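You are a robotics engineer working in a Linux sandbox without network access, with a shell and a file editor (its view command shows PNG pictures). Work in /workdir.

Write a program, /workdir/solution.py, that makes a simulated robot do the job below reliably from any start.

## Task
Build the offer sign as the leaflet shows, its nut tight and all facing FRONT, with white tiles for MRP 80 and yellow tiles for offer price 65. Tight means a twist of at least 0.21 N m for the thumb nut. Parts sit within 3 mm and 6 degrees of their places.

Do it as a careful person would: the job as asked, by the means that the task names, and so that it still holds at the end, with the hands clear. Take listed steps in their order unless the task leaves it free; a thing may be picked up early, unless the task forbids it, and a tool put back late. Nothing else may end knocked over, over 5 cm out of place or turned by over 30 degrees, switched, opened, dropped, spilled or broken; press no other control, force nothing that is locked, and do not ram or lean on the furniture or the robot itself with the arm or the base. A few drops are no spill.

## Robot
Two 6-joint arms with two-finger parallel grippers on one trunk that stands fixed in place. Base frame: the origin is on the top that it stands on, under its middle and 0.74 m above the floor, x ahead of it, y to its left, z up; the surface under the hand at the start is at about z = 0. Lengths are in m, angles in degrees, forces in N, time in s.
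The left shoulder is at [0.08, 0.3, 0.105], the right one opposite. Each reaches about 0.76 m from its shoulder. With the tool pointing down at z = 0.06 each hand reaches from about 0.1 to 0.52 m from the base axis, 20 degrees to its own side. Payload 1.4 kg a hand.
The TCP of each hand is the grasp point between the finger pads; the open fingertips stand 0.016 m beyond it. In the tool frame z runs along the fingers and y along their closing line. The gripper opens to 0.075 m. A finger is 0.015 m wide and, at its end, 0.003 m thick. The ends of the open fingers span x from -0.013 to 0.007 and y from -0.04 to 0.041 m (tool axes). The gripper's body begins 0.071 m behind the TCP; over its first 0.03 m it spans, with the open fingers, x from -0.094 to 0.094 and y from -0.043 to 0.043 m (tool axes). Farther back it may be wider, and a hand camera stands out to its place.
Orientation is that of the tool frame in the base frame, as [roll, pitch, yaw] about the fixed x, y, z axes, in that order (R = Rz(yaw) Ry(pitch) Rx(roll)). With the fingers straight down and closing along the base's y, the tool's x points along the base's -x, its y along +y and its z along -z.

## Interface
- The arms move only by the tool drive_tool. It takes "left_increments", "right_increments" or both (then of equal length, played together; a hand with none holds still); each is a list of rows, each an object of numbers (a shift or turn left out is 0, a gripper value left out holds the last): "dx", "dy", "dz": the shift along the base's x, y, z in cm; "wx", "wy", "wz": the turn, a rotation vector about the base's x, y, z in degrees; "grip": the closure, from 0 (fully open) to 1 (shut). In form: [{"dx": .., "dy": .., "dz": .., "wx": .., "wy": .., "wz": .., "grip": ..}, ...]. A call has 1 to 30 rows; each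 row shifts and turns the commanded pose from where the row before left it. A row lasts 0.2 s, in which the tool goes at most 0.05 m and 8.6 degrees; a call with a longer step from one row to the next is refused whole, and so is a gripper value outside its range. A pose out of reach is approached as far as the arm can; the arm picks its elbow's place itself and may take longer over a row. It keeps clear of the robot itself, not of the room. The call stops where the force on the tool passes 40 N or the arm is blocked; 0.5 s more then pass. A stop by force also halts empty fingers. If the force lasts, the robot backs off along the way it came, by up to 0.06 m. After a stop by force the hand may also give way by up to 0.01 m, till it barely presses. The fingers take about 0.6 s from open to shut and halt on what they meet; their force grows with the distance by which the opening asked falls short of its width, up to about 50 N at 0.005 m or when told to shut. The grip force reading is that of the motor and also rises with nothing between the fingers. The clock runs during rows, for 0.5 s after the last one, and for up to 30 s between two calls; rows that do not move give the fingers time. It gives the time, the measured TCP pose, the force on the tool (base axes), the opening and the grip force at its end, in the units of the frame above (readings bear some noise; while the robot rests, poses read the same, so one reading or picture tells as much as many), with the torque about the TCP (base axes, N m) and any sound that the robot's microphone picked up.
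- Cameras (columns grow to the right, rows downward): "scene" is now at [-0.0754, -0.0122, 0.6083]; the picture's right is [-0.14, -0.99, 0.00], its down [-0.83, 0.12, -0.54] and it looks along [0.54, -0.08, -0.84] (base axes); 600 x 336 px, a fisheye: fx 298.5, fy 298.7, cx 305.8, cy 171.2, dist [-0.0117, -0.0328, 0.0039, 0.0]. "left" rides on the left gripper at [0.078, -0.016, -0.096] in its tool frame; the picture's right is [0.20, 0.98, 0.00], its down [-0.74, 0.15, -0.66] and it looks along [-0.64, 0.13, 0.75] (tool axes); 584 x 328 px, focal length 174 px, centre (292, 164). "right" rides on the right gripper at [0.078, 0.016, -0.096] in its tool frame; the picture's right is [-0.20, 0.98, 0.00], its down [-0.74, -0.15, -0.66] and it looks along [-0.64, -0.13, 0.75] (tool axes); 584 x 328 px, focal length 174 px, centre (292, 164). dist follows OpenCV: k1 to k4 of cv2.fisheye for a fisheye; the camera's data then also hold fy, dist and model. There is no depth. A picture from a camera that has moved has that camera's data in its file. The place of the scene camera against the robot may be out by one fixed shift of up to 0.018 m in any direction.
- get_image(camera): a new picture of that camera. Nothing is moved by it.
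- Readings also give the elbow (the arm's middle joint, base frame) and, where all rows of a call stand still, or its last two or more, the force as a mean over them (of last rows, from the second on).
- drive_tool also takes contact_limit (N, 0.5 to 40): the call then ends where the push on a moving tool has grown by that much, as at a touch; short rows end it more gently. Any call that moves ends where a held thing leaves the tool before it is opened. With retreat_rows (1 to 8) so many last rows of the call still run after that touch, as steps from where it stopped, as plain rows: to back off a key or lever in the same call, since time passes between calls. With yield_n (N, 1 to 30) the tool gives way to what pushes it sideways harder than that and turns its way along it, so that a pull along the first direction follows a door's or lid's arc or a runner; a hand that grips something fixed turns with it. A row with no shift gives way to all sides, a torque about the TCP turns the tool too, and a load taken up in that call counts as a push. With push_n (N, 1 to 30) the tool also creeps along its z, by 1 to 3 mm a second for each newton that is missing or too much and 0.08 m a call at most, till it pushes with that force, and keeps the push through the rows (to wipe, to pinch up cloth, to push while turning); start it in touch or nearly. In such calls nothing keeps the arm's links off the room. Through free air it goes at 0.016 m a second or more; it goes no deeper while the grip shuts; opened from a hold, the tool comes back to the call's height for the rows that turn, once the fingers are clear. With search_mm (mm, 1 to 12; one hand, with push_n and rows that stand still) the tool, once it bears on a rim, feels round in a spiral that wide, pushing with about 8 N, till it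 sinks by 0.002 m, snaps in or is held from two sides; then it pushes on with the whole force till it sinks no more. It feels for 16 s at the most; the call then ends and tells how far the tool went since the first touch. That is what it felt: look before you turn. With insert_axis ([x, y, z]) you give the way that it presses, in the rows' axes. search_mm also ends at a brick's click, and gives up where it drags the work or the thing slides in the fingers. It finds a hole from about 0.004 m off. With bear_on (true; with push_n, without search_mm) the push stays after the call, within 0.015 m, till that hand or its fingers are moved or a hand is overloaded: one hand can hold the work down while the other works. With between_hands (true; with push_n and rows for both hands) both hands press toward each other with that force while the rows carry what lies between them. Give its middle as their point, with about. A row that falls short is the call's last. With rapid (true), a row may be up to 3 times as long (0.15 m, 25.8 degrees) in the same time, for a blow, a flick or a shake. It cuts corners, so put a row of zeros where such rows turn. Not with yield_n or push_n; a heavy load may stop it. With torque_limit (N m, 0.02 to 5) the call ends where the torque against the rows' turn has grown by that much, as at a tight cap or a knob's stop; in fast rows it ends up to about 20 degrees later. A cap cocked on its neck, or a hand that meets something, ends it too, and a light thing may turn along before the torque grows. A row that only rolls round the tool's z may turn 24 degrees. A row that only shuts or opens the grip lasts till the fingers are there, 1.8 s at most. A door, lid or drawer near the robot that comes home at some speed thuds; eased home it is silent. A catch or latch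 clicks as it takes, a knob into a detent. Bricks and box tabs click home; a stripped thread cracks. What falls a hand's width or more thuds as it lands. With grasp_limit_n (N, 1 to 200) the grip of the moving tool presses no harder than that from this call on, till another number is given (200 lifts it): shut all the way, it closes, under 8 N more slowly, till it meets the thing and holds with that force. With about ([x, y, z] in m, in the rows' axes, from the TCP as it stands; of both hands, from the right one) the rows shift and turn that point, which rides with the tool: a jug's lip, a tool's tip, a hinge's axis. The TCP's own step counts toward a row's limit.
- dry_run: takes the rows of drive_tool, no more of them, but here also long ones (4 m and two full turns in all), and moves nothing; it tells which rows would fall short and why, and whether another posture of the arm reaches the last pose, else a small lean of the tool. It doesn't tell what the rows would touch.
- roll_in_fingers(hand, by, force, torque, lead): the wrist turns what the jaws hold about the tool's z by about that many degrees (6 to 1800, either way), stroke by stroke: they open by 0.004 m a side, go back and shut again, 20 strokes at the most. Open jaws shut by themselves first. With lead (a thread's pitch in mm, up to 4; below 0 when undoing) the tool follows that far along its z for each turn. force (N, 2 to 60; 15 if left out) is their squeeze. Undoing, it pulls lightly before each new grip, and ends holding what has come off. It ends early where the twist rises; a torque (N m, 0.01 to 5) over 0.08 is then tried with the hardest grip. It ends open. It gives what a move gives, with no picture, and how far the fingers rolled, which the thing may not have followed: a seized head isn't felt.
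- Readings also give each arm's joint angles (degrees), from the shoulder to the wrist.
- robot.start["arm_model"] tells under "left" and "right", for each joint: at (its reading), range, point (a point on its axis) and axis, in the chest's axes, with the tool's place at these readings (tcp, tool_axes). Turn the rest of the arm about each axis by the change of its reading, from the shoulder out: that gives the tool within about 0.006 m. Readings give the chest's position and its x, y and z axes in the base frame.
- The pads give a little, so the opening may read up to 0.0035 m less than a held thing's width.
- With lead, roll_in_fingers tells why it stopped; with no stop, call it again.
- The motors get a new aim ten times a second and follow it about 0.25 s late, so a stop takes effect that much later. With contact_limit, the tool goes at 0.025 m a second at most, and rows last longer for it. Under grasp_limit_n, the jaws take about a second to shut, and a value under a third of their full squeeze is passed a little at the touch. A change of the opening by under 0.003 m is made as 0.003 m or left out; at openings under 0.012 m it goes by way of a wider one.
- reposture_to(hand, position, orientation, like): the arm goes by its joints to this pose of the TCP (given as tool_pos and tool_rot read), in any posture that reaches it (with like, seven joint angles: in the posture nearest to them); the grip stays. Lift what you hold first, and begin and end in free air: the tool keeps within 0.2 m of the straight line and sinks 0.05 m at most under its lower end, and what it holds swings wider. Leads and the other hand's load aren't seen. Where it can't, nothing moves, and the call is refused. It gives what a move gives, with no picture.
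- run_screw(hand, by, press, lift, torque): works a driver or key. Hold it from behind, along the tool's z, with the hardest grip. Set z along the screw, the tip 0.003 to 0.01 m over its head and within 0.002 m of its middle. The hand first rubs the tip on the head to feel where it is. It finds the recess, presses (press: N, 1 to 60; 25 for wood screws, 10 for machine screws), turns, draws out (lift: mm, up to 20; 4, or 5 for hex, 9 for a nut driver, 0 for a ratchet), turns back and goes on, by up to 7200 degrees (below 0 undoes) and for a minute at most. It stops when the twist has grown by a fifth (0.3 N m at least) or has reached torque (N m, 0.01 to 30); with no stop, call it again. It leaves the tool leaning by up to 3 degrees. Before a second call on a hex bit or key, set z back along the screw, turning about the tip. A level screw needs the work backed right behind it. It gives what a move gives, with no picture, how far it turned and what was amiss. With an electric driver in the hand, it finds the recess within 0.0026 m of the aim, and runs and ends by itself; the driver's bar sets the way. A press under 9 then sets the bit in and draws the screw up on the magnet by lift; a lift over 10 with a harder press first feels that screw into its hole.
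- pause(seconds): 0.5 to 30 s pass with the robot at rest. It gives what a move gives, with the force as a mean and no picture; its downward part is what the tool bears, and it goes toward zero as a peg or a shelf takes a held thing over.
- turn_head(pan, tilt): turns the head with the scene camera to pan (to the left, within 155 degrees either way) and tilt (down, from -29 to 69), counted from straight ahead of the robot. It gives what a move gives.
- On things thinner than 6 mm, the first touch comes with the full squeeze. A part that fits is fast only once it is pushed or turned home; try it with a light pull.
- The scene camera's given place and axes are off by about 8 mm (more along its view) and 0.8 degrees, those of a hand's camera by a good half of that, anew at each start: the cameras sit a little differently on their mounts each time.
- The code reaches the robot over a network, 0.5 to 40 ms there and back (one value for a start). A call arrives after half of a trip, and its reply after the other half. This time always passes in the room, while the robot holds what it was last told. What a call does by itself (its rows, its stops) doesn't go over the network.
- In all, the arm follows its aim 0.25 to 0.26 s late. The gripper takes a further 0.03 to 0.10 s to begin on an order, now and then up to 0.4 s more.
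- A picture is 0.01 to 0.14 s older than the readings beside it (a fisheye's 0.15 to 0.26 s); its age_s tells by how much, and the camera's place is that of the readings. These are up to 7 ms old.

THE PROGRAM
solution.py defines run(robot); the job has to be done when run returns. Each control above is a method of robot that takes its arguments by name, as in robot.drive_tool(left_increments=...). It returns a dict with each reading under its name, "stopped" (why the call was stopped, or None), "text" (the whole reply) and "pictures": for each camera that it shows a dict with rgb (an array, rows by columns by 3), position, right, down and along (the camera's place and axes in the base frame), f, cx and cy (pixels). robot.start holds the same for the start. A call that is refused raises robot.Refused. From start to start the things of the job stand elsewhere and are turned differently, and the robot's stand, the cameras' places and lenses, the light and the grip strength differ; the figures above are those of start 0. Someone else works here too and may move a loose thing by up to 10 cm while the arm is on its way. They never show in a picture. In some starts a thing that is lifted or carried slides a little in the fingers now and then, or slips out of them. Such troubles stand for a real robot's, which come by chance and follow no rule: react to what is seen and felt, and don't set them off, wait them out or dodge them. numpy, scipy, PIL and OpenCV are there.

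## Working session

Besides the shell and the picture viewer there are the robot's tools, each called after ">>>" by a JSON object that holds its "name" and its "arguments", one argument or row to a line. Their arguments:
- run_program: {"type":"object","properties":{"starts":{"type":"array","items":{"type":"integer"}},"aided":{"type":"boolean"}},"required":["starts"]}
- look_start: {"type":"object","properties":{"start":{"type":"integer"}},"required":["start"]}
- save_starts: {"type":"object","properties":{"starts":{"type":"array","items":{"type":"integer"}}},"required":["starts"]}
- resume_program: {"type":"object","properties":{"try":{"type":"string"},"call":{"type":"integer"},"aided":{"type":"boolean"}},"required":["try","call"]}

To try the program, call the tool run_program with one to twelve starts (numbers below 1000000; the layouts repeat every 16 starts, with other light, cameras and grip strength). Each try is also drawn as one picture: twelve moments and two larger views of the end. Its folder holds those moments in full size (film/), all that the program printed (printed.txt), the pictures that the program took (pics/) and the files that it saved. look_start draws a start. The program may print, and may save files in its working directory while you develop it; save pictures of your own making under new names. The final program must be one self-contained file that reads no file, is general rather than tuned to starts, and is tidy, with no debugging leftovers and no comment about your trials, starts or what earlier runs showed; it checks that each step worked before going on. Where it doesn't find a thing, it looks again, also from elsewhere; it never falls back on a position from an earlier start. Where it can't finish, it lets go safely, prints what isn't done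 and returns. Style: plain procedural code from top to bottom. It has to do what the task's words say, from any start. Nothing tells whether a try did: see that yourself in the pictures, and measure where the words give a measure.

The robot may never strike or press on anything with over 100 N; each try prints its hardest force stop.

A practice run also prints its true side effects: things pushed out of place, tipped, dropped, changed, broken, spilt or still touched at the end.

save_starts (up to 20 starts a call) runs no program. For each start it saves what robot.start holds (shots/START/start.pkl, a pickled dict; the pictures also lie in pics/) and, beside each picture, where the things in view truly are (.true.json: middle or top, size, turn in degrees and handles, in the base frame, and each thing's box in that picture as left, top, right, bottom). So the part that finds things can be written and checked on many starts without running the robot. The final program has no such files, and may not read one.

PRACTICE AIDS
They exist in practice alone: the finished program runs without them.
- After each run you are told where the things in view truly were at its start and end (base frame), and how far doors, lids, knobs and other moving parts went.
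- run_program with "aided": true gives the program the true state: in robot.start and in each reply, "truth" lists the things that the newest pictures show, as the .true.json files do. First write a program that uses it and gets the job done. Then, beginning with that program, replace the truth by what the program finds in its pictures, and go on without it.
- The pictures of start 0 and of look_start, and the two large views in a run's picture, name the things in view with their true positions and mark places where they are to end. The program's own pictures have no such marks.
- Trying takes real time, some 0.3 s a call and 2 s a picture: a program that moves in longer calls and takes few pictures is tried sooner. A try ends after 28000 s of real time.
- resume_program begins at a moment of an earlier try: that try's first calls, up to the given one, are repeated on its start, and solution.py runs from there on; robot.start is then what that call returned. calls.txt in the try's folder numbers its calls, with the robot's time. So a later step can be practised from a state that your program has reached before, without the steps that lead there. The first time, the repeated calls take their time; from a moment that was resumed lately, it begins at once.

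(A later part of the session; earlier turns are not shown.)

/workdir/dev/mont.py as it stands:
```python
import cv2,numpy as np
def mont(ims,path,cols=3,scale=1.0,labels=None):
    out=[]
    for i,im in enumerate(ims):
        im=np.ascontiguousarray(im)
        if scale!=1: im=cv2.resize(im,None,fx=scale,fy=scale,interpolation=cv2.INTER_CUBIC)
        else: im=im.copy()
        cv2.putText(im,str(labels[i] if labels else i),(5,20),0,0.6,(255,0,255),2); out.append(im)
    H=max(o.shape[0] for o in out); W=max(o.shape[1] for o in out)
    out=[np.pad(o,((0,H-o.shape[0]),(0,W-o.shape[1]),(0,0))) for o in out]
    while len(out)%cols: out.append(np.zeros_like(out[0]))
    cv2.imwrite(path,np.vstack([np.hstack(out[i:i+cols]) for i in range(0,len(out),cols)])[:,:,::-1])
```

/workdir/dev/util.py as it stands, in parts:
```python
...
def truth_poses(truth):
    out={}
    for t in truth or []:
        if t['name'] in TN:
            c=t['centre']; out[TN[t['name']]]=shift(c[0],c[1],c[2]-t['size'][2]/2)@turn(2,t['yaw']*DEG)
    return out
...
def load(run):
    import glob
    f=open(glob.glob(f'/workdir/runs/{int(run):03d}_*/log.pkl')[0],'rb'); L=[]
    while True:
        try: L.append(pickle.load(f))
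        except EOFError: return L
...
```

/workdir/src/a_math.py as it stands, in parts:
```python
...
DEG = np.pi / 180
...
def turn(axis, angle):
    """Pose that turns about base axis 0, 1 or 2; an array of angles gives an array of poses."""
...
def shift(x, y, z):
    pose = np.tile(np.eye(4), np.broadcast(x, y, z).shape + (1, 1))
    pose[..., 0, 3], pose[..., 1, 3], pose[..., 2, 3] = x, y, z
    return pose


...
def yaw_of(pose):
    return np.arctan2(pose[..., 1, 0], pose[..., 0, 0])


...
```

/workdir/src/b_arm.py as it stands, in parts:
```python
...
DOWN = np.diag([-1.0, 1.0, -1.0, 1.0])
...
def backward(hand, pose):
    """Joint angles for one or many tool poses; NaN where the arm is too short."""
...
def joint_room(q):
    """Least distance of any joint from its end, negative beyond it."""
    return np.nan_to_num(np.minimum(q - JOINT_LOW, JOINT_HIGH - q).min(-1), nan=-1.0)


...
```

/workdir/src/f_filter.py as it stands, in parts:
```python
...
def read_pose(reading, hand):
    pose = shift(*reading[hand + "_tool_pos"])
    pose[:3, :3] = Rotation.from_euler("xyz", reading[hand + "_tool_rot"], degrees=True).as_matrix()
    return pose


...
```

```bash
cd /workdir && cat src/j_plan.py src/k_hold.py
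```

```text
from i_move import *
# ---------------------------------------------------------------- room to move

AMPLE = 0.04  # a clearance beyond this counts for nothing more


def skin(solids, spacing):
    """Points spread over the surfaces of the solids."""
    points = []
    for body in solids:
        for a, b, c in body.corners[ConvexHull(body.corners).simplices]:
            count = int(3 * max(np.linalg.norm(b - a), np.linalg.norm(c - a), np.linalg.norm(c - b)) / spacing) + 1
            u, v = np.tril_indices(count + 1)
            points.append(a + np.outer(count - u, b - a) / count + np.outer(v, c - a) / count)
    corners = [body.corners for body in solids]
    points, kept = np.vstack(corners + points), []
    while len(points):
        kept.append(points[0])
        points = points[np.linalg.norm(points - points[0], axis=1) > 0.75 * spacing]
    return np.array(kept)


FINGER_SKIN = np.vstack([FINGER_TIP, skin(FINGERS[1].solids, 0.012)])
HAND_SKINS = {hand: skin([BODY] + CAMERA_SOLIDS[hand], 0.016) for hand in HANDS}
LINK_SKINS = [skin(solids, spacing) for solids, spacing in zip(LINK_SOLIDS, (0.05, 0.045, 0.028, 0.03))]
PART_SKINS = {kind: skin(part.solids, 0.014) for kind, part in MODELS.items()}


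def clearance(s, bodies, points, floor=0.01):
    """Distance of each point from the bodies, the clutter and the table top, which counts as lying `floor` lower."""
    flat = points.reshape(-1, 3)
    room = np.minimum(flat[:, 2] + floor, AMPLE)
    if s.clutter is not None:
        cells = (flat - np.r_[GRID[0, 0], 0]) / (2 * CELL)
        room = np.minimum(room, ndimage.map_coordinates(s.clutter, cells.T, order=1, mode="nearest"))
    x, y, z = np.ascontiguousarray(flat.T)
    for _, pose, solids in bodies:
        corners = apply(pose, np.vstack([body.corners for body in solids]))
        low, high = corners.min(0) - AMPLE, corners.max(0) + AMPLE
        near = np.flatnonzero((z < high[2]) & (z > low[2]) & (y < high[1]) & (y > low[1]) & (x < high[0]) & (x > low[0]))
        if len(near):
            room[near] = np.minimum(room[near], -depth_in(solids, apply(inverse(pose), flat[near])))
    return room.reshape(points.shape[:-1])


def riders_of(s, parent):
    """The parts that move with a hand or a part."""
    direct = [name for name in PARTS if name in s.things and s.things[name].parent == parent]
    return direct + [name for rider in direct for name in riders_of(s, rider)]


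def obstacles(s, hands, without=()):
    """All bodies but these hands' own, what they hold, and the parts named."""
    skipped = list(without) + [name for hand in hands for name in riders_of(s, hand)]
    return [body for body in all_bodies(s) if not body[0].startswith(tuple(hands)) and body[0] not in skipped]


def arm_room(s, hand, q, width, bodies, load=None):
    """Least clearance of the arm at each row of motor angles; the fingertips and a load may go close by things."""
    arm = s.arms[hand]
    poses = base_error(hand, arm.errors) @ np.array(links(hand, np.nan_to_num(q + joint_errors(hand, arm, q))))
    finger = FINGER_SKIN + [0, width / 2, 0]
    points = np.vstack([finger, finger * [1, -1, 1], HAND_SKINS[hand]])
    grip = apply(poses[4], points)
    room = (clearance(s, bodies, grip) + 0.008 * ramp(points[:, 2], -0.015, 0.005)).min(-1)
    limbs = np.concatenate([apply(pose, link) for pose, link in zip(poses, LINK_SKINS)], -2)
    room = np.minimum(room, clearance(s, [body for body in bodies if body[0] != "base"], limbs).min(-1))
    if load is not None:
        load = apply(poses[4], load)
        room = np.minimum(room, clearance(s, bodies, load, 0).min(-1))
        grip = np.concatenate([grip, load], -2)
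    own = -depth_in(LINK_SOLIDS[0], apply(inverse(poses[0]), grip)).max(-1) - 0.01
    return np.where(joint_room(q) < -0.2 * DEG, -1, np.minimum(room, own))


def load_of(s, hand):
    """Points on all that the hand carries, in the tool's frame, or None."""
    points = [apply(relative(s, name, hand)[0], PART_SKINS[s.things[name].kind]) for name in riders_of(s, hand)]
    return np.vstack(points) if points else None


def within_reach(s, hand, poses, pivot=np.zeros(3)):
    """Motor angles for tool poses; where the wrist can't bend far enough, the tool leans about the pivot instead."""
    q = motor_angles(s, hand, poses)
    for _ in range(4):
        excess = np.nan_to_num(np.maximum(q[..., 3] - JOINT_HIGH[3] + 0.1 * DEG, 0))
        centre = shift(*np.moveaxis(apply(poses, pivot), -1, 0)) @ turn(2, np.nan_to_num(q[..., 0]))
        poses = centre @ turn(1, -0.7 * excess) @ inverse(centre) @ poses
        q = motor_angles(s, hand, poses)
    return q


def leg_is_clear(s, hand, a, b, ends, bodies, load):
    """Whether the straight way between two sets of angles is clear; near the trip's ends less room will do."""
    q = np.linspace(a, b, int(np.abs(b - a).max() / (2.5 * DEG)) + 2)
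    needed = np.min([0.7 * room + 0.0006 * np.abs(q - end).max(1) / DEG for end, room in ends], 0)
    return all((arm_room(s, hand, q[k::3], s.arms[hand].width, bodies, load) > np.minimum(needed[k::3], 0.02)).all()
               for k in range(min(3, len(q))))


def route(s, hand, goal):
    """Motor angles that lead to the goal clear of everything, by way of up to two postures; None if there are none."""
    start, bodies, load = s.arms[hand].q, obstacles(s, [hand]), load_of(s, hand)
    rooms = arm_room(s, hand, np.array([start, goal]), s.arms[hand].width, bodies, load)
    ends = list(zip((start, goal), np.minimum(rooms, rooms / 0.7) - 0.001))
    if leg_is_clear(s, hand, start, goal, ends, bodies, load):
        return [goal]
    random = np.random.default_rng(0)
    rise = np.array([0, -25, -25, 0, 0, 0]) * DEG
    mix, size = random.uniform(-0.1, 1.1, (400, 1)).clip(0, 1), random.uniform(0.1, 1.5, (400, 1))
    vias = start + mix * (goal - start) + size * (rise + random.normal(size=(400, 6)) * [8, 8, 12, 14, 8, 15] * DEG)
    vias = np.clip(vias, JOINT_LOW + 2 * DEG, JOINT_HIGH - 2 * DEG)
    vias = vias[arm_room(s, hand, vias, s.arms[hand].width, bodies, load) > 0.022]
    vias = vias[np.argsort(np.linalg.norm(vias - start, axis=1) + np.linalg.norm(vias - goal, axis=1))]
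    outs, ins = [], []
    for via in vias[::max(1, len(vias) // 60)]:
        leaves, arrives = (leg_is_clear(s, hand, end, via, ends, bodies, load) for end in (start, goal))
        if leaves and arrives:
            return [via, goal]
        pairs = [(via, other) for other in ins[-4:]] * leaves + [(other, via) for other in outs[-4:]] * arrives
        for first, second in pairs:
            if leg_is_clear(s, hand, first, second, ends, bodies, load):
                return [first, second, goal]
        outs, ins = outs + [via] * leaves, ins + [via] * arrives
    return None


def travel(s, hand, goal, **options):
    path = route(s, hand, goal)
    if path is None:
        raise Unfinished(f"the {hand} arm finds no clear way")
    return follow(s, hand, path, **options)


def line_to(s, hand, goal, pivot=np.zeros(3), **options):
    """Takes the tool along a straight line to the goal."""
    start = pose_of(s, hand)
    twist = to_twist(inverse(start) @ goal)
    count = int(max(np.linalg.norm(twist[:3]) / 0.008, np.linalg.norm(twist[3:]) / (4 * DEG))) + 1
    path = within_reach(s, hand, np.array([start @ from_twist(twist * k / count) for k in range(1, count + 1)]), pivot)
    if np.isnan(path).any():
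        raise Unfinished(f"the {hand} arm can't reach that far")
    return follow(s, hand, path, **options)


def park(s, hand):
    goal = np.array([30 * SIDE[hand], -10, 80, 65, 0, 0]) * DEG
    if np.abs(s.arms[hand].q - goal).max() > 4 * DEG:
        travel(s, hand, goal)


def viewpoint(s, hand, spots, weigh=None, keep_clear=(), seed=0):
    """Motor angles from which the hand's camera sees the spots from close by; `weigh` rates the lines of sight."""
    arm, mount, random, count = s.arms[hand], s.things[hand + " camera"].pose, np.random.default_rng(seed), 6000
    middle, distance = spots.mean(0), random.uniform(0.11, 0.34, count)
    eyes = (shift(*middle) @ turn(2, random.uniform(-np.pi, np.pi, count)) @ turn(1, random.uniform(100, 175, count) * DEG)
            @ shift(0, 0, -distance) @ turn(2, random.uniform(-np.pi, np.pi, count))
            @ turn(0, random.uniform(-25, 5, count) * DEG) @ turn(1, random.uniform(-25, 25, count) * DEG))
    q = motor_angles(s, hand, eyes @ inverse(mount))
    seen = apply(inverse(eyes), spots)
    framed = (np.abs(seen[..., 0]) < 1.35 * seen[..., 2]) & (np.abs(seen[..., 1]) < 0.8 * seen[..., 2])
    worth = framed.mean(1) ** 2 / (distance + 0.08) * (weigh((middle - eyes[:, :3, 3]) / distance[:, None]) if weigh else 1)
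    worth *= (joint_room(q) > 4 * DEG) / (1 + 0.06 * np.nan_to_num(np.linalg.norm(q - arm.q, axis=1)))
    order = np.argsort(-worth)[:min(400, (worth > 0).sum())]
    bodies = obstacles(s, [hand])
    order = order[arm_room(s, hand, q[order], arm.width, bodies + list(keep_clear)) > 0.032][:40]
    own = [(np.eye(4), [BODY])] + [(finger_offset(s, hand, side), FINGERS[side].solids) for side in FINGERS]
    for k in order:
        shows = framed[k]
        for pose, solids in [body[1:] for body in bodies] + [(eyes[k] @ inverse(mount) @ a, b) for a, b in own]:
            shows = shows & ~hides(solids, apply(inverse(pose), eyes[k, :3, 3]), apply(inverse(pose), spots), -1 * MM)
        worth[k] *= (shows.sum() / framed[k].sum()) ** 2
    return q[order[np.argsort(-worth[order])]]


def go_and_look(s, hand, spots, **options):
    """Looks at the spots with the hand's camera; None if it can't get a view of them."""
    for goal in viewpoint(s, hand, spots, **options)[:4]:
        path = route(s, hand, goal)
        if path is not None:
            follow(s, hand, path, rest=2)
            return look(s, hand)
    return None
from j_plan import *
# ---------------------------------------------------------------- taking hold of parts
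# A hold is the tool's pose in the part's frame. The pads lie on upright faces, and the tool may lean along them.


def hold_kind(width, opening, heights, lean, turns, draw, top):
    """`draw` is how far the part has to go straight up to come free, `top` the height that the fingers pass."""
    leans = np.linspace(-lean, lean, 2 * int(lean / 7) + 1) * DEG
    height, lean, yaw = (a.reshape(-1, turns) for a in np.meshgrid(heights, leans, np.arange(turns) / turns * 2 * np.pi, indexing="ij"))
    holds = shift(0, 0, height) @ turn(2, yaw) @ turn(1, lean) @ DOWN
    return SimpleNamespace(width=width, opening=opening, holds=holds, draw=draw, round=turns > 2, lean=lean,
                           hover=np.maximum(top + 0.028 - height, 0.04))


HOLDS = {
    "foot": hold_kind(0.008, 0.04, (0.075, 0.11), 49, 24, 0.02, ROD_TOP),
    "column": hold_kind(0.026, 0.052, (0.035, 0.05), 56, 24, 0.01, COLUMN_HEIGHT),
    "rail": hold_kind(0.028, 0.052, (0.0215,), 35, 2, 0.01, RAIL_HEIGHT),
    "nut": hold_kind(0.031, 0.055, (0.0185,), 0, 24, 0.01, NUT_HEIGHT),
    "white": hold_kind(0.012, 0.034, (0.043,), 42, 2, 0.02, TILE_HEIGHT),
    "header": hold_kind(0.012, 0.04, (0.1, 0.112), 42, 2, 0.027, HEADER_HEIGHT),
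}
HOLDS["yellow"] = HOLDS["white"]


def raised(pose, height):
    return shift(0, 0, height) @ pose


def reach_margin(s, hand, kind, pose, rise):
    """For each hold, the room that the joints have from the part's pose up to `rise` over it; 1 is plenty."""
    tools = pose[..., None, None, :, :] @ kind.holds
    rooms = [joint_room(motor_angles(s, hand, raised(tools, height))) for height in (0, rise)]
    return np.minimum(np.minimum(*rooms) / (6 * DEG) + 0.3, 1)


def hold_margin(s, hand, name, pose, rise, bodies):
    """For each hold, the lesser of the joints' room and the open hand's clearance; 1 is plenty."""
    kind = HOLDS[s.things[name].kind]
    margin = reach_margin(s, hand, kind, pose, rise)
    bodies = bodies + [(name, pose, s.things[name].model.solids)]
    for height in (0 * kind.hover, 0.5 * kind.hover, kind.hover, 0 * kind.hover + rise):
        good = margin > 0
        q = within_reach(s, hand, raised(pose @ kind.holds[good], height[good]))
        margin[good] = np.minimum(margin[good], (arm_room(s, hand, q, kind.opening, bodies) - 0.003) / 0.007)
    return margin


def best_carry(s, name, target, rise):
    """The hand and the holds, where the part is and at the target, that leave most margin; the margin comes first."""
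    kind, options = HOLDS[s.things[name].kind], []
    bodies = obstacles(s, HANDS, [name] + riders_of(s, name))
    for hand in HANDS:
        here = hold_margin(s, hand, name, pose_of(s, name), kind.draw, bodies)
        there = hold_margin(s, hand, name, target, rise, bodies)
        pairs = np.minimum(here[:, :, None], there[:, None, :]) - (0 if kind.round else 9 * (1 - np.eye(2)))
        rolls = [np.abs(np.nan_to_num(motor_angles(s, hand, pose @ kind.holds)[..., 4:])).sum(-1) for pose in (pose_of(s, name), target)]
        liking = pairs - 0.15 * np.abs(kind.lean[:, :, None]) - 0.02 * (rolls[0][:, :, None] + rolls[1][:, None, :])
        k, a, b = np.unravel_index(liking.argmax(), liking.shape)
        options.append((liking.max(), SimpleNamespace(margin=pairs[k, a, b], hand=hand, hold=kind.holds[k, a],
                                                      tool=target @ kind.holds[k, b], hover=kind.hover[k, a])))
    return max(options, key=lambda option: option[0])[1]


def set_opening(s, hand, opening, **options):
    take_reading(s, s.robot.drive_tool(**{hand + "_increments": [{"grip": float(1 - opening / OPEN)}]}, **options))


def enter_in_hand(s, name, hand):
    """The pads have centred the part between them and laid its faces along them."""
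    thing, tool = s.things[name], pose_of(s, hand)
    pose = inverse(tool) @ pose_of(s, name)
    if HOLDS[thing.kind].round and name != "foot":
        pose = pose @ turn(2, np.arctan2(-pose[1, 0], pose[1, 1]))
    up = pose[:3, 2] * [1, 0, 1] / np.hypot(pose[0, 2], pose[2, 2])
    height = -pose[:3, 3] @ pose[:3, 2]
    across = Y * np.sign(pose[1, 1]) if name != "foot" else np.cross(up, pose[:3, 0])
    across = across / np.linalg.norm(across)
    centre = (pose[:3, 3] + height * pose[:3, 2]) * [1, 0, 1]
    pose[:3, :3], pose[:3, 3] = np.c_[np.cross(across, up), across, up], centre - height * up
    enter(s, name, hand, pose, np.zeros(6), thing.kind)
    loosen(s, name, spread_of(2, 2, 2, 2, 2, 3) if name == "foot" else spread_of(1.5, 0.3, 1, 0.4, 1.5, 0.4), height * Z)
```

```bash
cd /workdir && cat dev/hook.py dev/common.py dev/x3.py dev/util.py; ls runs runs/010_start10; cut -c1-220 runs/010_start10/printed.txt | head -60
```

```text
# ---- development logging
import pickle, copy, time
np.set_printoptions(precision=2,suppress=True,linewidth=200)
TN={'sign foot':'foot','price rail':'rail','sign column':'column','thumb nut':'nut','header board':'header'}
for _k,_n in enumerate(['zero','three','eight','five','six','seven']): TN[_n+' tile']='tile %d'%_k
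def truth_poses(truth):
    out={}
    for t in truth or []:
        if t['name'] in TN:
            c=t['centre']; out[TN[t['name']]]=shift(c[0],c[1],c[2]-t['size'][2]/2)@turn(2,t['yaw']*DEG)
    return out
class Spy:
    def __init__(self,robot): self.robot=robot; self.start=robot.start; self.Refused=robot.Refused; self.n=0; self.s=None; self.truth={}; self.log=open('log.pkl','wb')
    def __getattr__(self,name):
        def call(**k):
            if name=='get_image' and self.s is not None:
                st=copy.copy(self.s); st.robot=None; st.reading={a:b for a,b in st.reading.items() if a not in('pictures',)}
                st=copy.copy(st); st.things={a:SimpleNamespace(**{**vars(b),'model':None}) for a,b in st.things.items()}
                state=pickle.dumps(st)
            else: state=None
            r=getattr(self.robot,name)(**k); self.n+=1
            self.truth.update(truth_poses(r.get('truth')))
            rr=dict(r)
            if rr.get('pictures'): rr['pictures']={c:{**p,'rgb':cv2.imencode('.png',p['rgb'])[1]} for c,p in rr['pictures'].items()}
            pickle.dump(dict(n=self.n,name=name,args=k,reply=rr,state=state),self.log); self.log.flush()
            return r
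        return call
def fitline(fits): return ' '.join(f"{n.replace('tile ','t')[:4]}:{f.share:.2f}{'' if fits_well(f) else '!'}" for n,f in fits.items() if f is not None)
def err(s,name):
    T=s.robot.truth.get(name)
    if T is None: return None
    P=pose_of(s,name); return np.r_[(P[:3,3]-T[:3,3])*1e3,to_twist(inverse(T)@P)[3:]/DEG]
def short(s,h):
    r=s.reading; return f"#{s.robot.n} t={r['time_s']} p={np.array(r[h+'_tool_pos'])*1e3} F={np.array(r.get(h+'_mean force',r[h+'_wrist_force']))} T={r[h+'_ft_torque']} w={r[h+'_width']*1e3:.1f} stop={r['stopped']}"
def extra(s):
    return [l for l in s.reading['text'].split('\n') if not l.startswith(('left_','right_','time_s','chest','head pan')) and 'joints allow' not in l]
def tool(p,head,pitch=0,roll=0): return shift(*p)@turn(2,head*DEG)@turn(1,-pitch*DEG)@turn(2,roll*DEG)@DOWN
def boot(robot):
    robot=Spy(robot); s=new_state(robot); robot.s=s
    for h in HANDS: follow(s,h,[np.array([0,5,70,65,0,0])*DEG,np.array([30*SIDE[h],-10,80,65,0,0])*DEG])
    robot.turn_head(pan=0,tilt=60); p=robot.get_image(camera='scene')['pictures']['scene']
    enter(s,'scene camera','table',given_eye(p),spread_of(10,10,14,.8,.8,.8)); TP=robot.truth
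    for n in('foot','rail','nut','column'):
        if n in TP: enter(s,n,'table',TP[n],spread_of(.5,.5,.1,.05,.05,.5*(n not in ROUND)))
    h=TP['header']; enter(s,'stand','table',shift(h[0,3],round((h[1,3]-.025)/.05)*.05+.025,0),spread_of(1,1,.1,.05,.05,.3))
    enter(s,'header','stand',shift(0,0,.006),spread_of(.7,.7,.2,2.5,.1,.3))
    enter(s,'rack','table',shift(h[0,3]-.06,pose_of(s,'stand')[1,3]-.465,0)@turn(2,-90*DEG),spread_of(1,1,.1,.05,.05,.3))
    for k,(x,y) in enumerate(RACK_PLACES): enter(s,TILES[k],'rack',shift(x,y,RACK_FLOOR),spread_of(.4,.4,.2,1,.3,.7),'white' if k<3 else 'yellow')
    fit_picture(s,prepare(s,'scene',p),[n for n in PARTS if n!='header'])
    return s
def go(s,h,T,**k):
    q=motor_angles(s,h,T); 
    if joint_room(q)<-0.5*DEG: print('NO ROOM',q/DEG)
    return follow(s,h,[q],**k)
def off(s,h,T):
    P=pose_of(s,h); return np.r_[(P[:3,3]-T[:3,3])*1e3,Rotation.from_matrix(P[:3,:3]@T[:3,:3].T).as_rotvec(degrees=True)]
def fine(s,h,T,tol=0.5,n=6):
    out=[]
    for k in range(n):
        e=off(s,h,T); out.append(np.linalg.norm(e[:3]))
        if out[-1]<tol: break
        go(s,h,T,rest=2)
    print('  fine',np.array(out),off(s,h,T))
def see(s,c):
    print('  look',c,fitline(look(s,c).fits))
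def raw(s,h,rows,**k):
    take_reading(s,s.robot.drive_tool(**{h+'_increments':rows},**k)); print('   raw',rows[0],len(rows),k,short(s,h),extra(s))
def grip(s,h,w,**k):
    take_reading(s,s.robot.drive_tool(**{h+'_increments':[{'grip':1-w/OPEN}]},**k))
def pick(s,name,c):
    h=c.hand; kind=HOLDS[s.things[name].kind]; print('PICK',name,h,round(c.margin,2),to_twist(c.hold@DOWN)*[1e3,1e3,1e3,57,57,57])
    travel(s,h,within_reach(s,h,raised(pose_of(s,name)@c.hold,c.hover+.01)),opening=kind.opening,rest=2); see(s,h)
    line_to(s,h,raised(pose_of(s,name)@c.hold,0.012),pace=.6); see(s,h)
    line_to(s,h,raised(pose_of(s,name)@c.hold,0.001),pace=.6)
    n=s.robot.n; r=settle(s,h,pose_of(s,name)@c.hold,np.eye(4),spread_of(1.2,1,1,1.5,2,1.5)); print('  settle',r,s.robot.n-n,err(s,name))
    set_opening(s,h,0); print('  shut',short(s,h),extra(s)); enter_in_hand(s,name,h)
    line_to(s,h,raised(pose_of(s,h),.04),pace=.4,rest=3); print('  up',short(s,h),extra(s)); see(s,h); print('  err',err(s,name))
def hover(s,name,c,parent,seat,entry,tol):
    h=c.hand; o=OTHER[h]
    if HOLDS[s.things[name].kind].round: seat=seat@turn(2,yaw_of(inverse(pose_of(s,parent)@seat)@c.tool@s.things[name].pose))
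    def goal(dz): return pose_of(s,parent)@raised(seat,entry+dz)
    inhand=lambda: s.things[name].pose
    travel(s,h,within_reach(s,h,goal(.014)@inverse(inhand()),inhand()[:3,3]),pace=.7,rest=2)
    loosen(s,name,spread_of(1,.1,1,.1,1,.1),inverse(inhand())[:3,3]); see(s,h)
    eye=pose_of(s,h+' camera'); along=goal(0)[:3,3]-eye[:3,3]; along/=np.linalg.norm(along)
    spots=np.vstack([apply(pose_of(s,name),PART_SKINS[s.things[name].kind][::3]),apply(goal(0),[[0,0,0]]*5)])
    kc=[(n,raised(p,-dz),so) for n,p,so in hand_bodies(s,h) for dz in(entry/2,entry+.014)]
    p=go_and_look(s,o,spots,weigh=lambda d:np.linalg.norm(np.cross(d,along),axis=1)*np.hypot(d[:,0],d[:,1]),keep_clear=kc); print('  obs',p and fitline(p.fits),err(s,name))
    line_to(s,h,goal(.004)@inverse(inhand()),inhand()[:3,3],pace=.5)
    for k in range(2):
        n=s.robot.n; r=settle(s,h,goal(.003),inhand(),tol); see(s,h); see(s,o)
        print('  settle',round(r,2),s.robot.n-n-2,'off',to_twist(inverse(goal(0))@pose_of(s,name))*[1e3,1e3,1e3,57,57,57],'err',err(s,name),err(s,parent))
    n=s.robot.n; r=settle(s,h,goal(.003),inhand(),tol); print('  settle',round(r,2),s.robot.n-n)
    return goal,seat
def where(s,name,goal): return to_twist(inverse(goal(0))@pose_of(s,name))*[1e3,1e3,1e3,57,57,57]
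def dip(s,name,h,goal,dz):
    arm=s.arms[h]; J=adjoint(inverse(s.things[name].pose))@joint_twists(h,arm.q); d=(dz-where(s,name,goal)[2]*1e-3)/J[2,1]
    lead=arm.sticks.mean(0); lead[1]=arm.sticks[1,1]+d
    drive(s,h,[arm.q+lead*np.array([1,k,1,1,1,1]) for k in(.5,.75,1)],rest=3); print('  dip',where(s,name,goal),short(s,h))
def lower(s,name,h,goal,entry):
    if where(s,name,goal)[2]>-2:
        raw(s,h,[{}]*5,push_n=4,search_mm=4,insert_axis=[0,0,-1]); s.arms[h].aim=s.arms[h].q.copy(); print('  after search',where(s,name,goal)); see(s,OTHER[h])
        if where(s,name,goal)[2]>-2: raise Unfinished('stuck')
    inhand=s.things[name].pose
    while where(s,name,goal)[2]*1e-3>-entry+.001:
        z0=where(s,name,goal)[2]*1e-3; z=max(z0-.03,-entry-.001)
        line_to(s,h,goal(z)@inverse(inhand),inhand[:3,3],pace=.3,rest=3); print('  lower',z,where(s,name,goal),short(s,h))
        if z0-where(s,name,goal)[2]*1e-3<.002: break
def release(s,name,c,parent,seat,spread):
    h=c.hand; kind=HOLDS[s.things[name].kind]
    set_opening(s,h,kind.opening); enter(s,name,parent,seat,spread,s.things[name].kind); loosen(s,'foot',spread_of(1.5,1.5,0,0,0,1))
    line_to(s,h,raised(pose_of(s,h),c.hover+.02),pace=.6); see(s,OTHER[h]); see(s,h); print('  placed',s.robot.truth[name][:3,3]*1e3,err(s,name),err(s,'foot'))
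    park(s,OTHER[h])
def run(robot):
    s=boot(robot); pic=look(s,'scene',[]); map_clutter(s,pic)
    for h in HANDS:
        for k,n in enumerate(('foot','nut','rack' if h=='right' else 'stand')):
            p=go_and_look(s,h,apply(pose_of(s,n),PART_SKINS[n][::9]),seed=k); print('survey',h,p and fitline(p.fits))
        park(s,h)
    seat=shift(0,0,FOOT_TOP); entry=ROD_TOP-FOOT_TOP
    c=best_carry(s,'column',pose_of(s,'foot')@seat,entry+.004); pick(s,'column',c)
    goal,seat=hover(s,'column',c,'foot',seat,entry,spread_of(.35,.35,1.5,1.2,1.2,30)); dip(s,'column',c.hand,goal,-.005); lower(s,'column',c.hand,goal,entry)
    release(s,'column',c,'foot',seat,spread_of(.3,.3,.3,.2,.2,0)); park(s,c.hand)
    seat=shift(0,0,FOOT_TOP+COLUMN_HEIGHT); entry=ROD_TOP-seat[2,3]
    c=best_carry(s,'rail',pose_of(s,'foot')@seat,entry+.004); pick(s,'rail',c)
    goal,seat=hover(s,'rail',c,'foot',seat,entry,spread_of(.35,.35,1.5,1.2,1.2,2)); dip(s,'rail',c.hand,goal,-.005); lower(s,'rail',c.hand,goal,entry)
    release(s,'rail',c,'foot',seat,spread_of(.4,.4,.3,.5,.5,2)); park(s,c.hand)
    seat=shift(0,0,ROD_TOP-.016); entry=.016
    c=best_carry(s,'nut',pose_of(s,'foot')@seat,entry-.005); pick(s,'nut',c); h=c.hand
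    goal,seat=hover(s,'nut',c,'foot',seat,entry,spread_of(.35,.35,1.5,3,3,30)); dip(s,'nut',c.hand,goal,-.004)
    tr=lambda:print('   truth',[(n,(s.robot.truth[n][:3,3]*1e3).round(1),round(yaw_of(s.robot.truth[n])/DEG)) for n in('nut','rail','foot')])
    s.robot.get_image(camera=OTHER[h]); tr()
    for k in range(4):
        take_reading(s,s.robot.roll_in_fingers(hand=h,by=360,lead=1.25,torque=0.25)); print(short(s,h),extra(s)); s.robot.get_image(camera=OTHER[h]); tr()
import sys,pickle,time; sys.path.insert(0,'/workdir/src')
from mont import mont
import numpy as np, cv2
np.set_printoptions(precision=2,suppress=True,linewidth=200)
import glob as _g,os as _o; exec("from %s import *"%_o.path.basename(sorted(_g.glob("/workdir/src/[a-z]_*.py"))[-1])[:-3])
TN={'sign foot':'foot','price rail':'rail','sign column':'column','thumb nut':'nut','header board':'header'}
for k,n in enumerate(['zero','three','eight','five','six','seven']): TN[n+' tile']='tile %d'%k
def truth_poses(truth):
    out={}
    for t in truth or []:
        if t['name'] in TN:
            c=t['centre']; out[TN[t['name']]]=shift(c[0],c[1],c[2]-t['size'][2]/2)@turn(2,t['yaw']*DEG)
    return out
def overlay(pic,fits,scale=2):
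    im=cv2.resize(pic.rgb.astype(np.uint8),None,fx=scale,fy=scale,interpolation=cv2.INTER_CUBIC)
    for n,f in fits.items():
        if f is None: continue
        ok=fits_well(f)
        for p,g in zip(f.edges.pixel,f.found):
            p=(p+0.5)*scale-0.5
            cv2.circle(im,(int(p[0]*16),int(p[1]*16)),16,((0,255,255) if g else (0,0,255)) if ok else ((255,160,0) if g else (255,0,255)),-1,cv2.LINE_AA,4)
    return im
def err(s,name,T):
    d=to_twist(inverse(T)@pose_of(s,name)); return np.r_[(pose_of(s,name)[:3,3]-T[:3,3])*1e3,d[3:]/DEG]
def fitline(fits): return ' '.join(f"{n.replace('tile ','t')}:{f.share:.2f}/{f.surprise:.0f}/{f.filled:.1f}{'' if fits_well(f) else '!'}" for n,f in fits.items() if f is not None)
def load(run):
    import glob
    f=open(glob.glob(f'/workdir/runs/{int(run):03d}_*/log.pkl')[0],'rb'); L=[]
    while True:
        try: L.append(pickle.load(f))
        except EOFError: return L
def picture(item):
    (c,p),=item['reply']['pictures'].items(); return c,{**p,'rgb':cv2.imdecode(p['rgb'],1)}
def state(item):
    s=pickle.loads(item['state'])
    for t in s.things.values(): t.model=MODELS.get(t.kind)
    return s
def step(T,r):
    U=T.copy(); U[:3,3]+=np.array([r.get(k,0) for k in('dx','dy','dz')])/100
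    U[:3,:3]=Rotation.from_rotvec([r.get(k,0) for k in('wx','wy','wz')],degrees=True).as_matrix()@T[:3,:3]; return U
runs:
002_start1
003_start3
004_start0
005_start8
006_start12
007_start10
008_start5
008_start9
009_start5
010_start10

runs/010_start10:
calls.txt
film
film.png
log.pkl
pics
printed.txt
solution.py
survey left foot:0.00! rail:1.00 head:0.93 rack:0.71 stan:1.00 nut:1.00 t0:0.86 t3:0.64 t4:0.52
survey left foot:0.02! rail:0.97 head:0.93 rack:1.00 stan:0.74 nut:1.00 colu:0.95
survey left head:0.88 stan:0.73 nut:1.00
survey right None
survey right foot:0.00! rail:0.51 head:0.22! rack:0.74 stan:0.71 nut:0.80 colu:1.00
survey right None
PICK column left 0.71 [  0.     0.    50.    56.62 -23.45 124.23]
  look left rack:0.96 colu:1.00 t0:0.89 t1:0.74 t2:0.84 t3:0.89 t4:1.00 t5:0.89
  look left rack:0.94 colu:0.36! t0:0.82 t1:0.79 t2:0.64 t3:1.00 t4:0.58
  settle 8.28731828892329 10 [-0.02  0.    0.01 -0.   -0.   -0.  ]
  shut #33 t=63.2 p=[ 167.3 -336.2   74.9] F=[  2.22 -10.28   0.99] T=[-0.03, -0.03, -0.05] w=25.2 stop=None []
  up #34 t=65.9 p=[ 166.3 -331.1  142.9] F=[-1.06  6.6  -1.72] T=[-0.15, -0.04, -0.04] w=25.2 stop=None []
  look left rack:0.96 t0:0.89 t1:0.79 t2:0.89 t3:1.00 t4:1.00 t5:1.00
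  err [  0.56  -0.24  -0.74   1.01   1.08 135.22]
  look left rail:0.91 rack:0.87 t0:0.68 t1:0.50 t2:0.85 t3:0.88
  obs None [  1.56   1.65  -0.28  -1.32   3.19 135.6 ]
  look left rail:0.96 rack:0.90 t0:0.71 t1:0.65 t2:0.80
  look right 
  settle 22.16 10 off [-4.16  5.05 29.89  0.12  7.38  3.64] err [ -1.55   3.58  -0.11  -8.52   4.06 134.44] [-74.07  -3.94  -0.     0.    -0.   -11.  ]
numpy/linalg/_linalg.py:2431: RuntimeWarning: invalid value encountered in det
  r = _umath_linalg.det(a, signature=signature)
Traceback (most recent call last):
  File "solution.py", line 1381, in run
    goal,seat=hover(s,'column',c,'foot',seat,entry,spread_of(.35,.35,1.5,1.2,1.2,30)); dip(s,'column',c.hand,goal,-.005); lower(s,'column',c.hand,goal,entry)
              ~~~~~^^^^^^^^^^^^^^^^^^^^^^^^^^^^^^^^^^^^^^^^^^^^^^^^^^^^^^^^^^^^^^^^^^
  File "solution.py", line 1350, in hover
    n=s.robot.n; r=settle(s,h,goal(.003),inhand(),tol); see(s,h); see(s,o)
                   ~~~~~~^^^^^^^^^^^^^^^^^^^^^^^^^^^^^
  File "solution.py", line 950, in settle
    error = to_twist(inverse(pose_of(s, hand) @ point) @ goal) / tolerance
            ~~~~~~~~^^^^^^^^^^^^^^^^^^^^^^^^^^^^^^^^^^^^^^^^^^
  File "solution.py", line 59, in to_twist
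    return np.r_[pose[:3, 3], Rotation.from_matrix(pose[:3, :3]).as_rotvec()]
                              ~~~~~~~~~~~~~~~~~~~~^^^^^^^^^^^^^^
  File "scipy/spatial/transform/_rotation.pyx", line 1159, in scipy.spatial.transform._rotation.Rotation.from_matrix
numpy.linalg.LinAlgError: SVD did not converge
```

View /workdir/runs/010_start10/film.png

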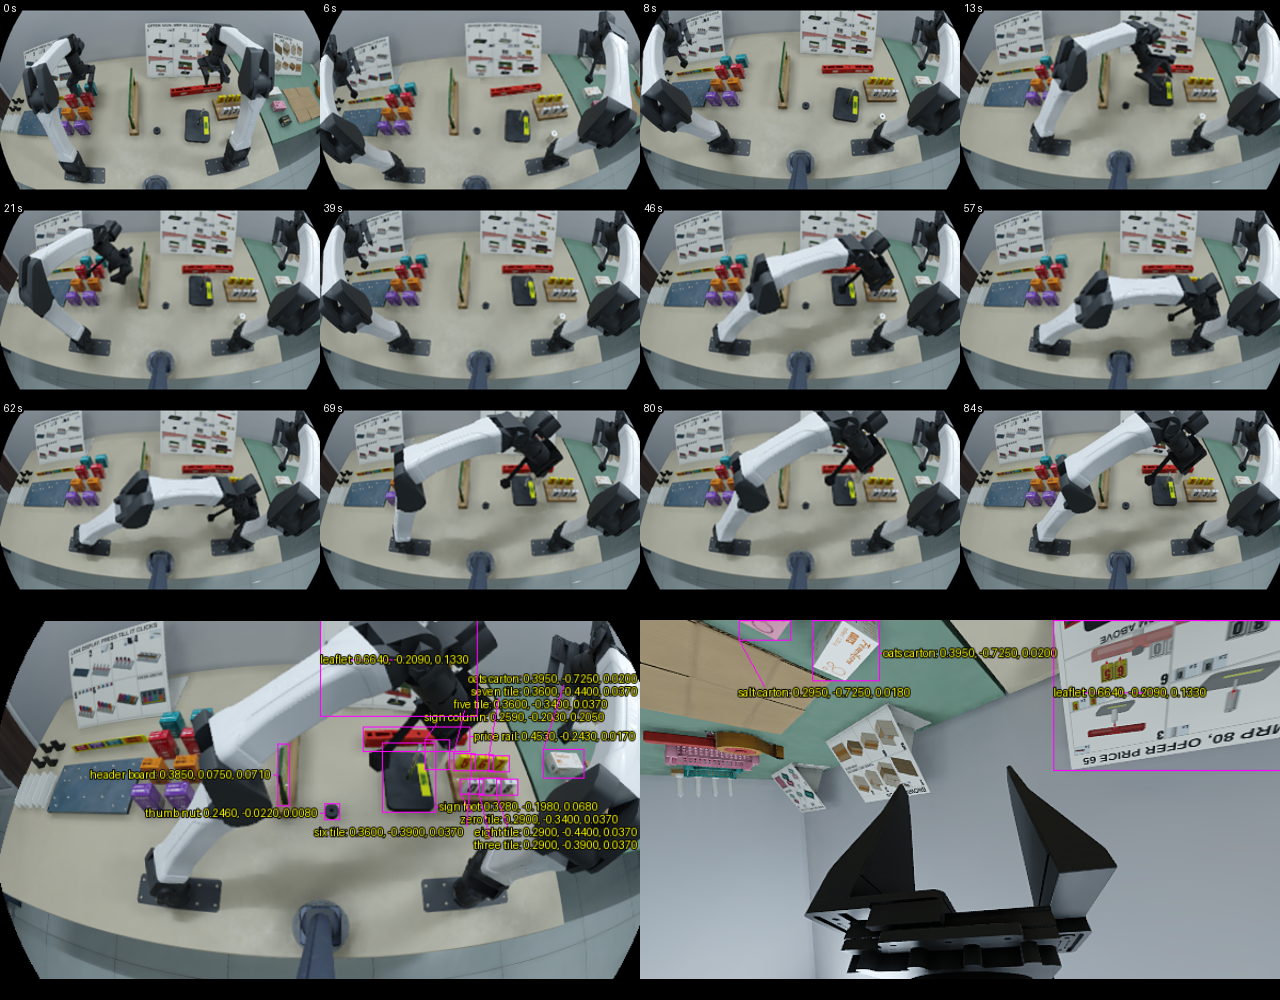

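```bash
cd /workdir && cat > dev/tr.py <<'E'
from util import *
L=load(sys.argv[1]); names=sys.argv[2].split(','); last={}
for it in L:
    tp=truth_poses(it['reply'].get('truth'))
    for n in names:
        if n in tp:
            v=np.r_[tp[n][:3,3]*1e3,yaw_of(tp[n])/DEG].round(1)
            if n not in last or np.abs(v-last[n]).max()>0.15: print(it['n'],it['name'],it['args'].get('camera',''),n,v); last[n]=v
E
cd dev && python tr.py 10 foot,rail; head -c 1500 ../runs/010_start10/calls.txt
```

```text
1 drive_tool  foot [ 254. -202.    0.  -12.]
1 drive_tool  rail [ 453. -243.    0.  -86.]
6 drive_tool  foot [ 326. -184.    0.   -5.]
16 drive_tool  foot [ 328. -198.    0.   -1.]
1 3.1 s drive_tool
2 6.2 s drive_tool
3 7.3 s turn_head
4 7.4 s get_image
5 7.7 s get_image
6 13.2 s drive_tool
7 13.2 s get_image
8 17.6 s drive_tool
9 17.7 s get_image
10 21.5 s drive_tool
11 21.5 s get_image
12 25.8 s drive_tool
13 33.1 s drive_tool
14 34.9 s drive_tool
15 34.9 s get_image
16 39.2 s drive_tool
17 46.0 s drive_tool
18 47.5 s drive_tool
19 47.5 s get_image
20 50.1 s drive_tool
21 50.1 s get_image
22 51.1 s drive_tool
23 52.2 s drive_tool
24 53.3 s drive_tool
25 54.5 s drive_tool
26 55.6 s drive_tool
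27 56.7 s drive_tool
28 57.8 s drive_tool
29 58.9 s drive_tool
30 60.0 s drive_tool
31 61.2 s drive_tool
32 62.3 s drive_tool
33 63.2 s drive_tool
34 65.9 s drive_tool
35 65.9 s get_image
36 69.2 s drive_tool
37 69.2 s get_image
38 71.4 s drive_tool
39 72.6 s drive_tool
40 73.7 s drive_tool
41 74.8 s drive_tool
42 75.9 s drive_tool
43 77.1 s drive_tool
44 78.2 s drive_tool
45 79.3 s drive_tool
46 80.4 s drive_tool
47 81.2 s drive_tool
48 82.5 s drive_tool
49 82.5 s get_image
50 82.7 s get_image
51 84.2 s drive_tool
```

View /workdir/start0/pics/000_scene.png

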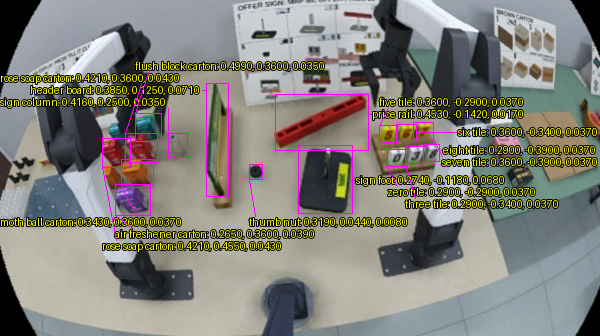

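```bash
cd /workdir/dev && cat > lg.py <<'E'
from util import *
L=load(sys.argv[1]); a,b=int(sys.argv[2]),int(sys.argv[3])
for it in L:
    if a<=it['n']<=b and it['name']!='get_image':
        r=it['reply']; A=it['args']; h=A.get('hand') or ('left' if 'left_increments' in A else 'right')
        rows=A.get(h+'_increments',[]); tot=np.array([[x.get(k,0) for k in('dx','dy','dz','wx','wy','wz')] for x in rows]).sum(0)*[10,10,10,1,1,1] if rows else ''
        ex=[l for l in r['text'].split('\n') if not l.startswith(('left_','right_','time_s','chest','head pan')) and 'joints allow' not in l]
        print(it['n'],h[0],len(rows),tot,'p',np.array(r[h+'_tool_pos'])*1e3,'q',backward(h,read_pose(r,h))/DEG,'F',np.array(r.get(h+'_mean force',r[h+'_wrist_force'])).round(1),r['stopped'] or '',' '.join(ex)[:int(sys.argv[4]) if len(sys.argv)>4 else 150])
E
python lg.py 10 5 32
```

```text
6 l 23 [ -46.76 -637.91 -184.66  -51.13   58.89  -26.16] p [ 291.5 -173.8  124.7] q [-49.75  48.05  49.97  67.85  34.01 -87.53] F [-9.5  9.6 -3.7]  
8 l 17 [-35.72 112.07 -63.19  13.09 -57.09 -86.85] p [255.3 -61.2  50.4] q [-62.5   33.83  76.72  60.68  -2.42  -0.79] F [ 5.7 -8.6  1.4]  
10 l 14 [ 84.   218.91  43.6  -13.69  -8.35 -24.85] p [338.8 155.8 108.9] q [-22.09  -0.09 108.5   56.89  22.86  62.09] F [-0.5 -1.2  2.6]  
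12 l 18 [ -4.72 304.2  209.07  -6.11 -21.86 116.5 ] p [338.9 461.  302.2] q [ 29.94 -10.48  80.97  64.41   0.07   0.66] F [ 0.4 -0.7 -4.2]  
13 r 30 [ -44.75  418.3  -152.54    9.07  -12.32   46.96] p [293.6 -42.  161.4] q [ 57.24 -13.25 117.99  40.38  34.06  84.5 ] F [ 2.  -0.2  1.6]  
14 r 6 [ -57.26   -9.26 -106.26  -11.99    7.      0.51] p [236.4 -50.2  51.2] q [ 67.32  -3.48 128.76  41.14  37.45  97.04] F [ 1.8 -0.8  1.7]  
16 r 16 [  99.95 -404.34  263.61  -18.9     0.49   -1.51] p [ 336.8 -464.   304.3] q [-30.8  -10.26  80.23  64.93  -0.21   0.29] F [ 0.6  0.1 -3.1]  
17 l 30 [ -68.18 -755.09 -158.5    -0.81   -4.9  -116.57] p [ 266.8 -285.2  157.7] q [-68.38  52.72  32.01  46.36  11.15  11.68] F [-6.5 13.1 -5.3]  
18 l 5 [-103.76  -46.29  -30.69   -0.6    -0.38  -11.64] p [ 159.2 -334.5  133.1] q [-78.79  57.31  30.33  41.75  12.39  12.99] F [-0.9  4.3  0.8]  
20 l 11 [  6.35   3.55 -58.88   1.69   0.3    0.56] p [ 165.4 -335.1   81.3] q [-78.31  56.08  43.72  31.04  12.33  13.45] F [ 1.4 -6.7  2.3]  left hand out of reach, approached as far as the arm can: row 9 (row 9: the arm would meet the other arm; short by 0.012 m and 1.0 degrees)
22 l 4 [ -0.71   0.17 -10.61  -0.01   0.68   0.59] p [ 165.7 -335.4   81.5] q [-78.28  56.07  43.75  30.91  12.35  13.5 ] F [ 1.4 -8.3  3.2]  left hand out of reach, approached as far as the arm can: row 1 (row 1: the arm would meet the other arm; short by 0.003 m and 0.0 degrees)
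23 l 3 [ 0.72 -0.4   8.17 -0.77 -1.41  0.17] p [ 165.3 -335.7   82.1] q [-78.39  56.03  43.74  30.9   12.25  14.06] F [ 1.7 -8.6  1.5]  
24 l 3 [-0.45  0.01 -0.55  0.05  0.12  0.45] p [ 165.9 -335.4   81.5] q [-78.45  56.02  43.81  30.93  11.76  14.05] F [  2.6 -11.6   2.5]  
25 l 3 [-2.15 -0.17 -0.43 -0.05  0.24 -0.53] p [ 166.  -335.4   81.4] q [-78.47  55.98  43.92  30.83  11.65  14.03] F [  2.7 -11.7   2.5]  
26 l 3 [-0.1   0.02 -0.53 -0.01  0.14  0.25] p [ 165.9 -335.4   81.4] q [-78.48  55.97  43.94  30.82  11.65  14.03] F [  2.6 -11.8   2.4]  
27 l 3 [-0.14  0.01 -0.52 -0.    0.04  0.03] p [ 166.3 -335.2   80.1] q [-78.46  56.    44.11  30.7   11.56  14.  ] F [  2.5 -11.9   2.6]  
28 l 3 [ 0.33 -0.86  1.27 -0.23  0.21  0.34] p [ 167.4 -335.    77. ] q [-78.35  55.95  44.92  29.96  11.59  13.95] F [  3.  -13.3   2.2]  
29 l 3 [-1.61  1.79 -2.85  0.38  0.67 -0.51] p [ 167.  -336.5   75.9] q [-78.42  55.89  45.54  28.96  11.57  13.97] F [  4.  -15.2   2.9]  
30 l 3 [ 1.27  0.04 -1.61  0.05 -0.16  0.89] p [ 167.9 -336.3   75.2] q [-78.33  55.73  46.06  28.5   11.58  13.93] F [  3.7 -15.7   2.6]  
31 l 3 [-1.4   0.02 -1.31 -0.26  0.37 -0.71] p [ 167.9 -336.2   75. ] q [-78.33  55.68  46.19  28.42  11.59  13.93] F [  3.6 -15.1   2.6]  
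32 l 3 [-0.45  0.02 -0.49 -0.04  0.17 -0.02] p [ 167.7 -336.2   74.9] q [-78.35  55.66  46.25  28.37  11.57  13.92] F [  2.6 -11.6   1.4]  
```

```bash
cd /workdir/dev && cat > t8.py <<'E'
from util import *
rs=np.arange(.12,.56,.03); print('r    ',(rs*100).round())
for z in (.05,.10,.14,.155,.17,.19,.225,.24):
    out=[]
    for r in rs:
        for lean in range(0,70):
            q=backward('right',shift(.06+r,-.3,z)@turn(1,-lean*DEG)@DOWN)
            if joint_room(q)>=0: break
        out.append(lean)
    print(z,np.array(out), (backward('right',shift(.06+rs,-.3,z)@DOWN)[:,3]/DEG).round())
E
python t8.py; python - <<'E'
import json,glob
for n in range(16):
    t=json.load(open(glob.glob(f'/workdir/shots/{n}/pics/*scene*.true.json')[0])); t=t if isinstance(t,list) else t.get('things',t)
    d={x['name']:x for x in t}
    f=lambda k,y=True:(f"({d[k]['centre'][0]:.2f},{d[k]['centre'][1]:.2f}"+(f",{d[k]['yaw']:.0f})" if y else ')')) if k in d else '-'
    print(n,'foot',f('sign foot'),'rail',f('price rail'),'col',f('sign column',0),'nut',f('thumb nut',0),'hdr',f('header board',0))
E
```

```text
r     [12. 15. 18. 21. 24. 27. 30. 33. 36. 39. 42. 45. 48. 51. 54.]
0.05 [ 0  0  0  0  0  0  0  0  0  0  0  1  6 13 20] [63. 60. 59. 58. 58. 59. 61. 64. 67. 71. 77. 88. nan nan nan]
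0.1 [ 0  0  0  0  0  0  0  0  0  0  2  7 12 18 25] [75. 72. 71. 70. 70. 71. 72. 74. 78. 83. 91. nan nan nan nan]
0.14 [ 0  0  0  0  0  0  0  0  1  4  8 12 17 23 29] [84. 81. 80. 79. 79. 80. 81. 84. 88. 94. nan nan nan nan nan]
0.155 [ 0  0  0  0  0  0  0  1  3  7 10 14 19 25 31] [87. 85. 83. 82. 82. 83. 85. 87. 92. 99. nan nan nan nan nan]
0.17 [ 7  2  0  0  0  0  1  4  6  9 13 17 22 27 33] [ 90.  88.  87.  86.  86.  87.  88.  91.  96. 108.  nan  nan  nan  nan  nan]
0.19 [15  9  6  4  4  5  6  8 10 13 16 20 25 30 36] [ 95.  92.  91.  90.  90.  91.  93.  97. 103.  nan  nan  nan  nan  nan  nan]
0.225 [26 20 16 14 13 13 14 15 17 19 22 26 30 36 41] [102. 100.  99.  99.  99. 101. 104. 110.  nan  nan  nan  nan  nan  nan  nan]
0.24 [30 25 21 18 17 16 17 18 20 22 25 28 33 38 44] [105. 104. 103. 102. 103. 105. 109. 121.  nan  nan  nan  nan  nan  nan  nan]
0 foot (0.27,-0.12,-17) rail (0.45,-0.14,114) col (0.42,0.25) nut (0.32,0.04) hdr (0.39,0.12)
1 foot (0.30,-0.07,-108) rail (0.41,-0.07,-89) col (0.14,0.00) nut (0.19,0.07) hdr (0.34,0.17)
2 foot (0.15,-0.11,173) rail (0.43,-0.18,-60) col (0.25,0.02) nut (0.23,0.08) hdr (0.34,0.17)
3 foot (0.17,-0.13,-155) rail (0.36,-0.17,-60) col (0.21,0.20) nut (0.20,0.06) hdr (0.28,0.12)
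4 foot (0.25,-0.14,134) rail (0.47,-0.07,72) col (0.51,0.20) nut (0.32,0.01) hdr (0.39,0.12)
5 foot (0.35,-0.07,176) rail (0.14,-0.10,107) col (0.35,0.05) nut (0.24,0.07) hdr (0.34,0.22)
6 foot (0.29,0.03,-171) rail (0.28,-0.07,-180) col (0.38,0.36) nut (0.23,0.19) hdr (0.28,0.28)
7 foot (0.17,0.05,90) rail (0.44,0.04,92) col (0.38,-0.04) nut (0.29,0.08) hdr (0.28,0.28)
8 foot (0.28,0.01,3) rail (0.47,-0.02,83) col (0.22,0.13) nut (0.36,0.16) hdr (0.39,0.22)
9 foot (0.42,-0.02,177) rail (0.40,-0.28,-91) col (0.10,-0.02) nut (0.26,-0.01) hdr (0.34,0.12)
10 foot (0.25,-0.20,-12) rail (0.45,-0.24,-86) col (0.16,-0.33) nut (0.25,-0.02) hdr (0.39,0.07)
11 foot (0.32,-0.14,82) rail (0.44,-0.24,99) col (0.18,-0.18) nut (0.24,-0.02) hdr (0.39,0.07)
12 foot (0.21,0.08,142) rail (0.46,-0.18,110) col (0.27,-0.11) nut (0.37,0.07) hdr (0.39,0.22)
13 foot (0.21,0.01,-59) rail (0.48,-0.13,-92) col (0.46,0.37) nut (0.40,0.13) hdr (0.39,0.28)
14 foot (0.34,-0.17,14) rail (0.18,-0.20,-94) col (0.25,-0.05) nut (0.32,0.02) hdr (0.39,0.12)
15 foot (0.28,-0.18,-78) rail (0.43,-0.11,99) col (0.24,0.01) nut (0.33,-0.02) hdr (0.39,0.07)
```

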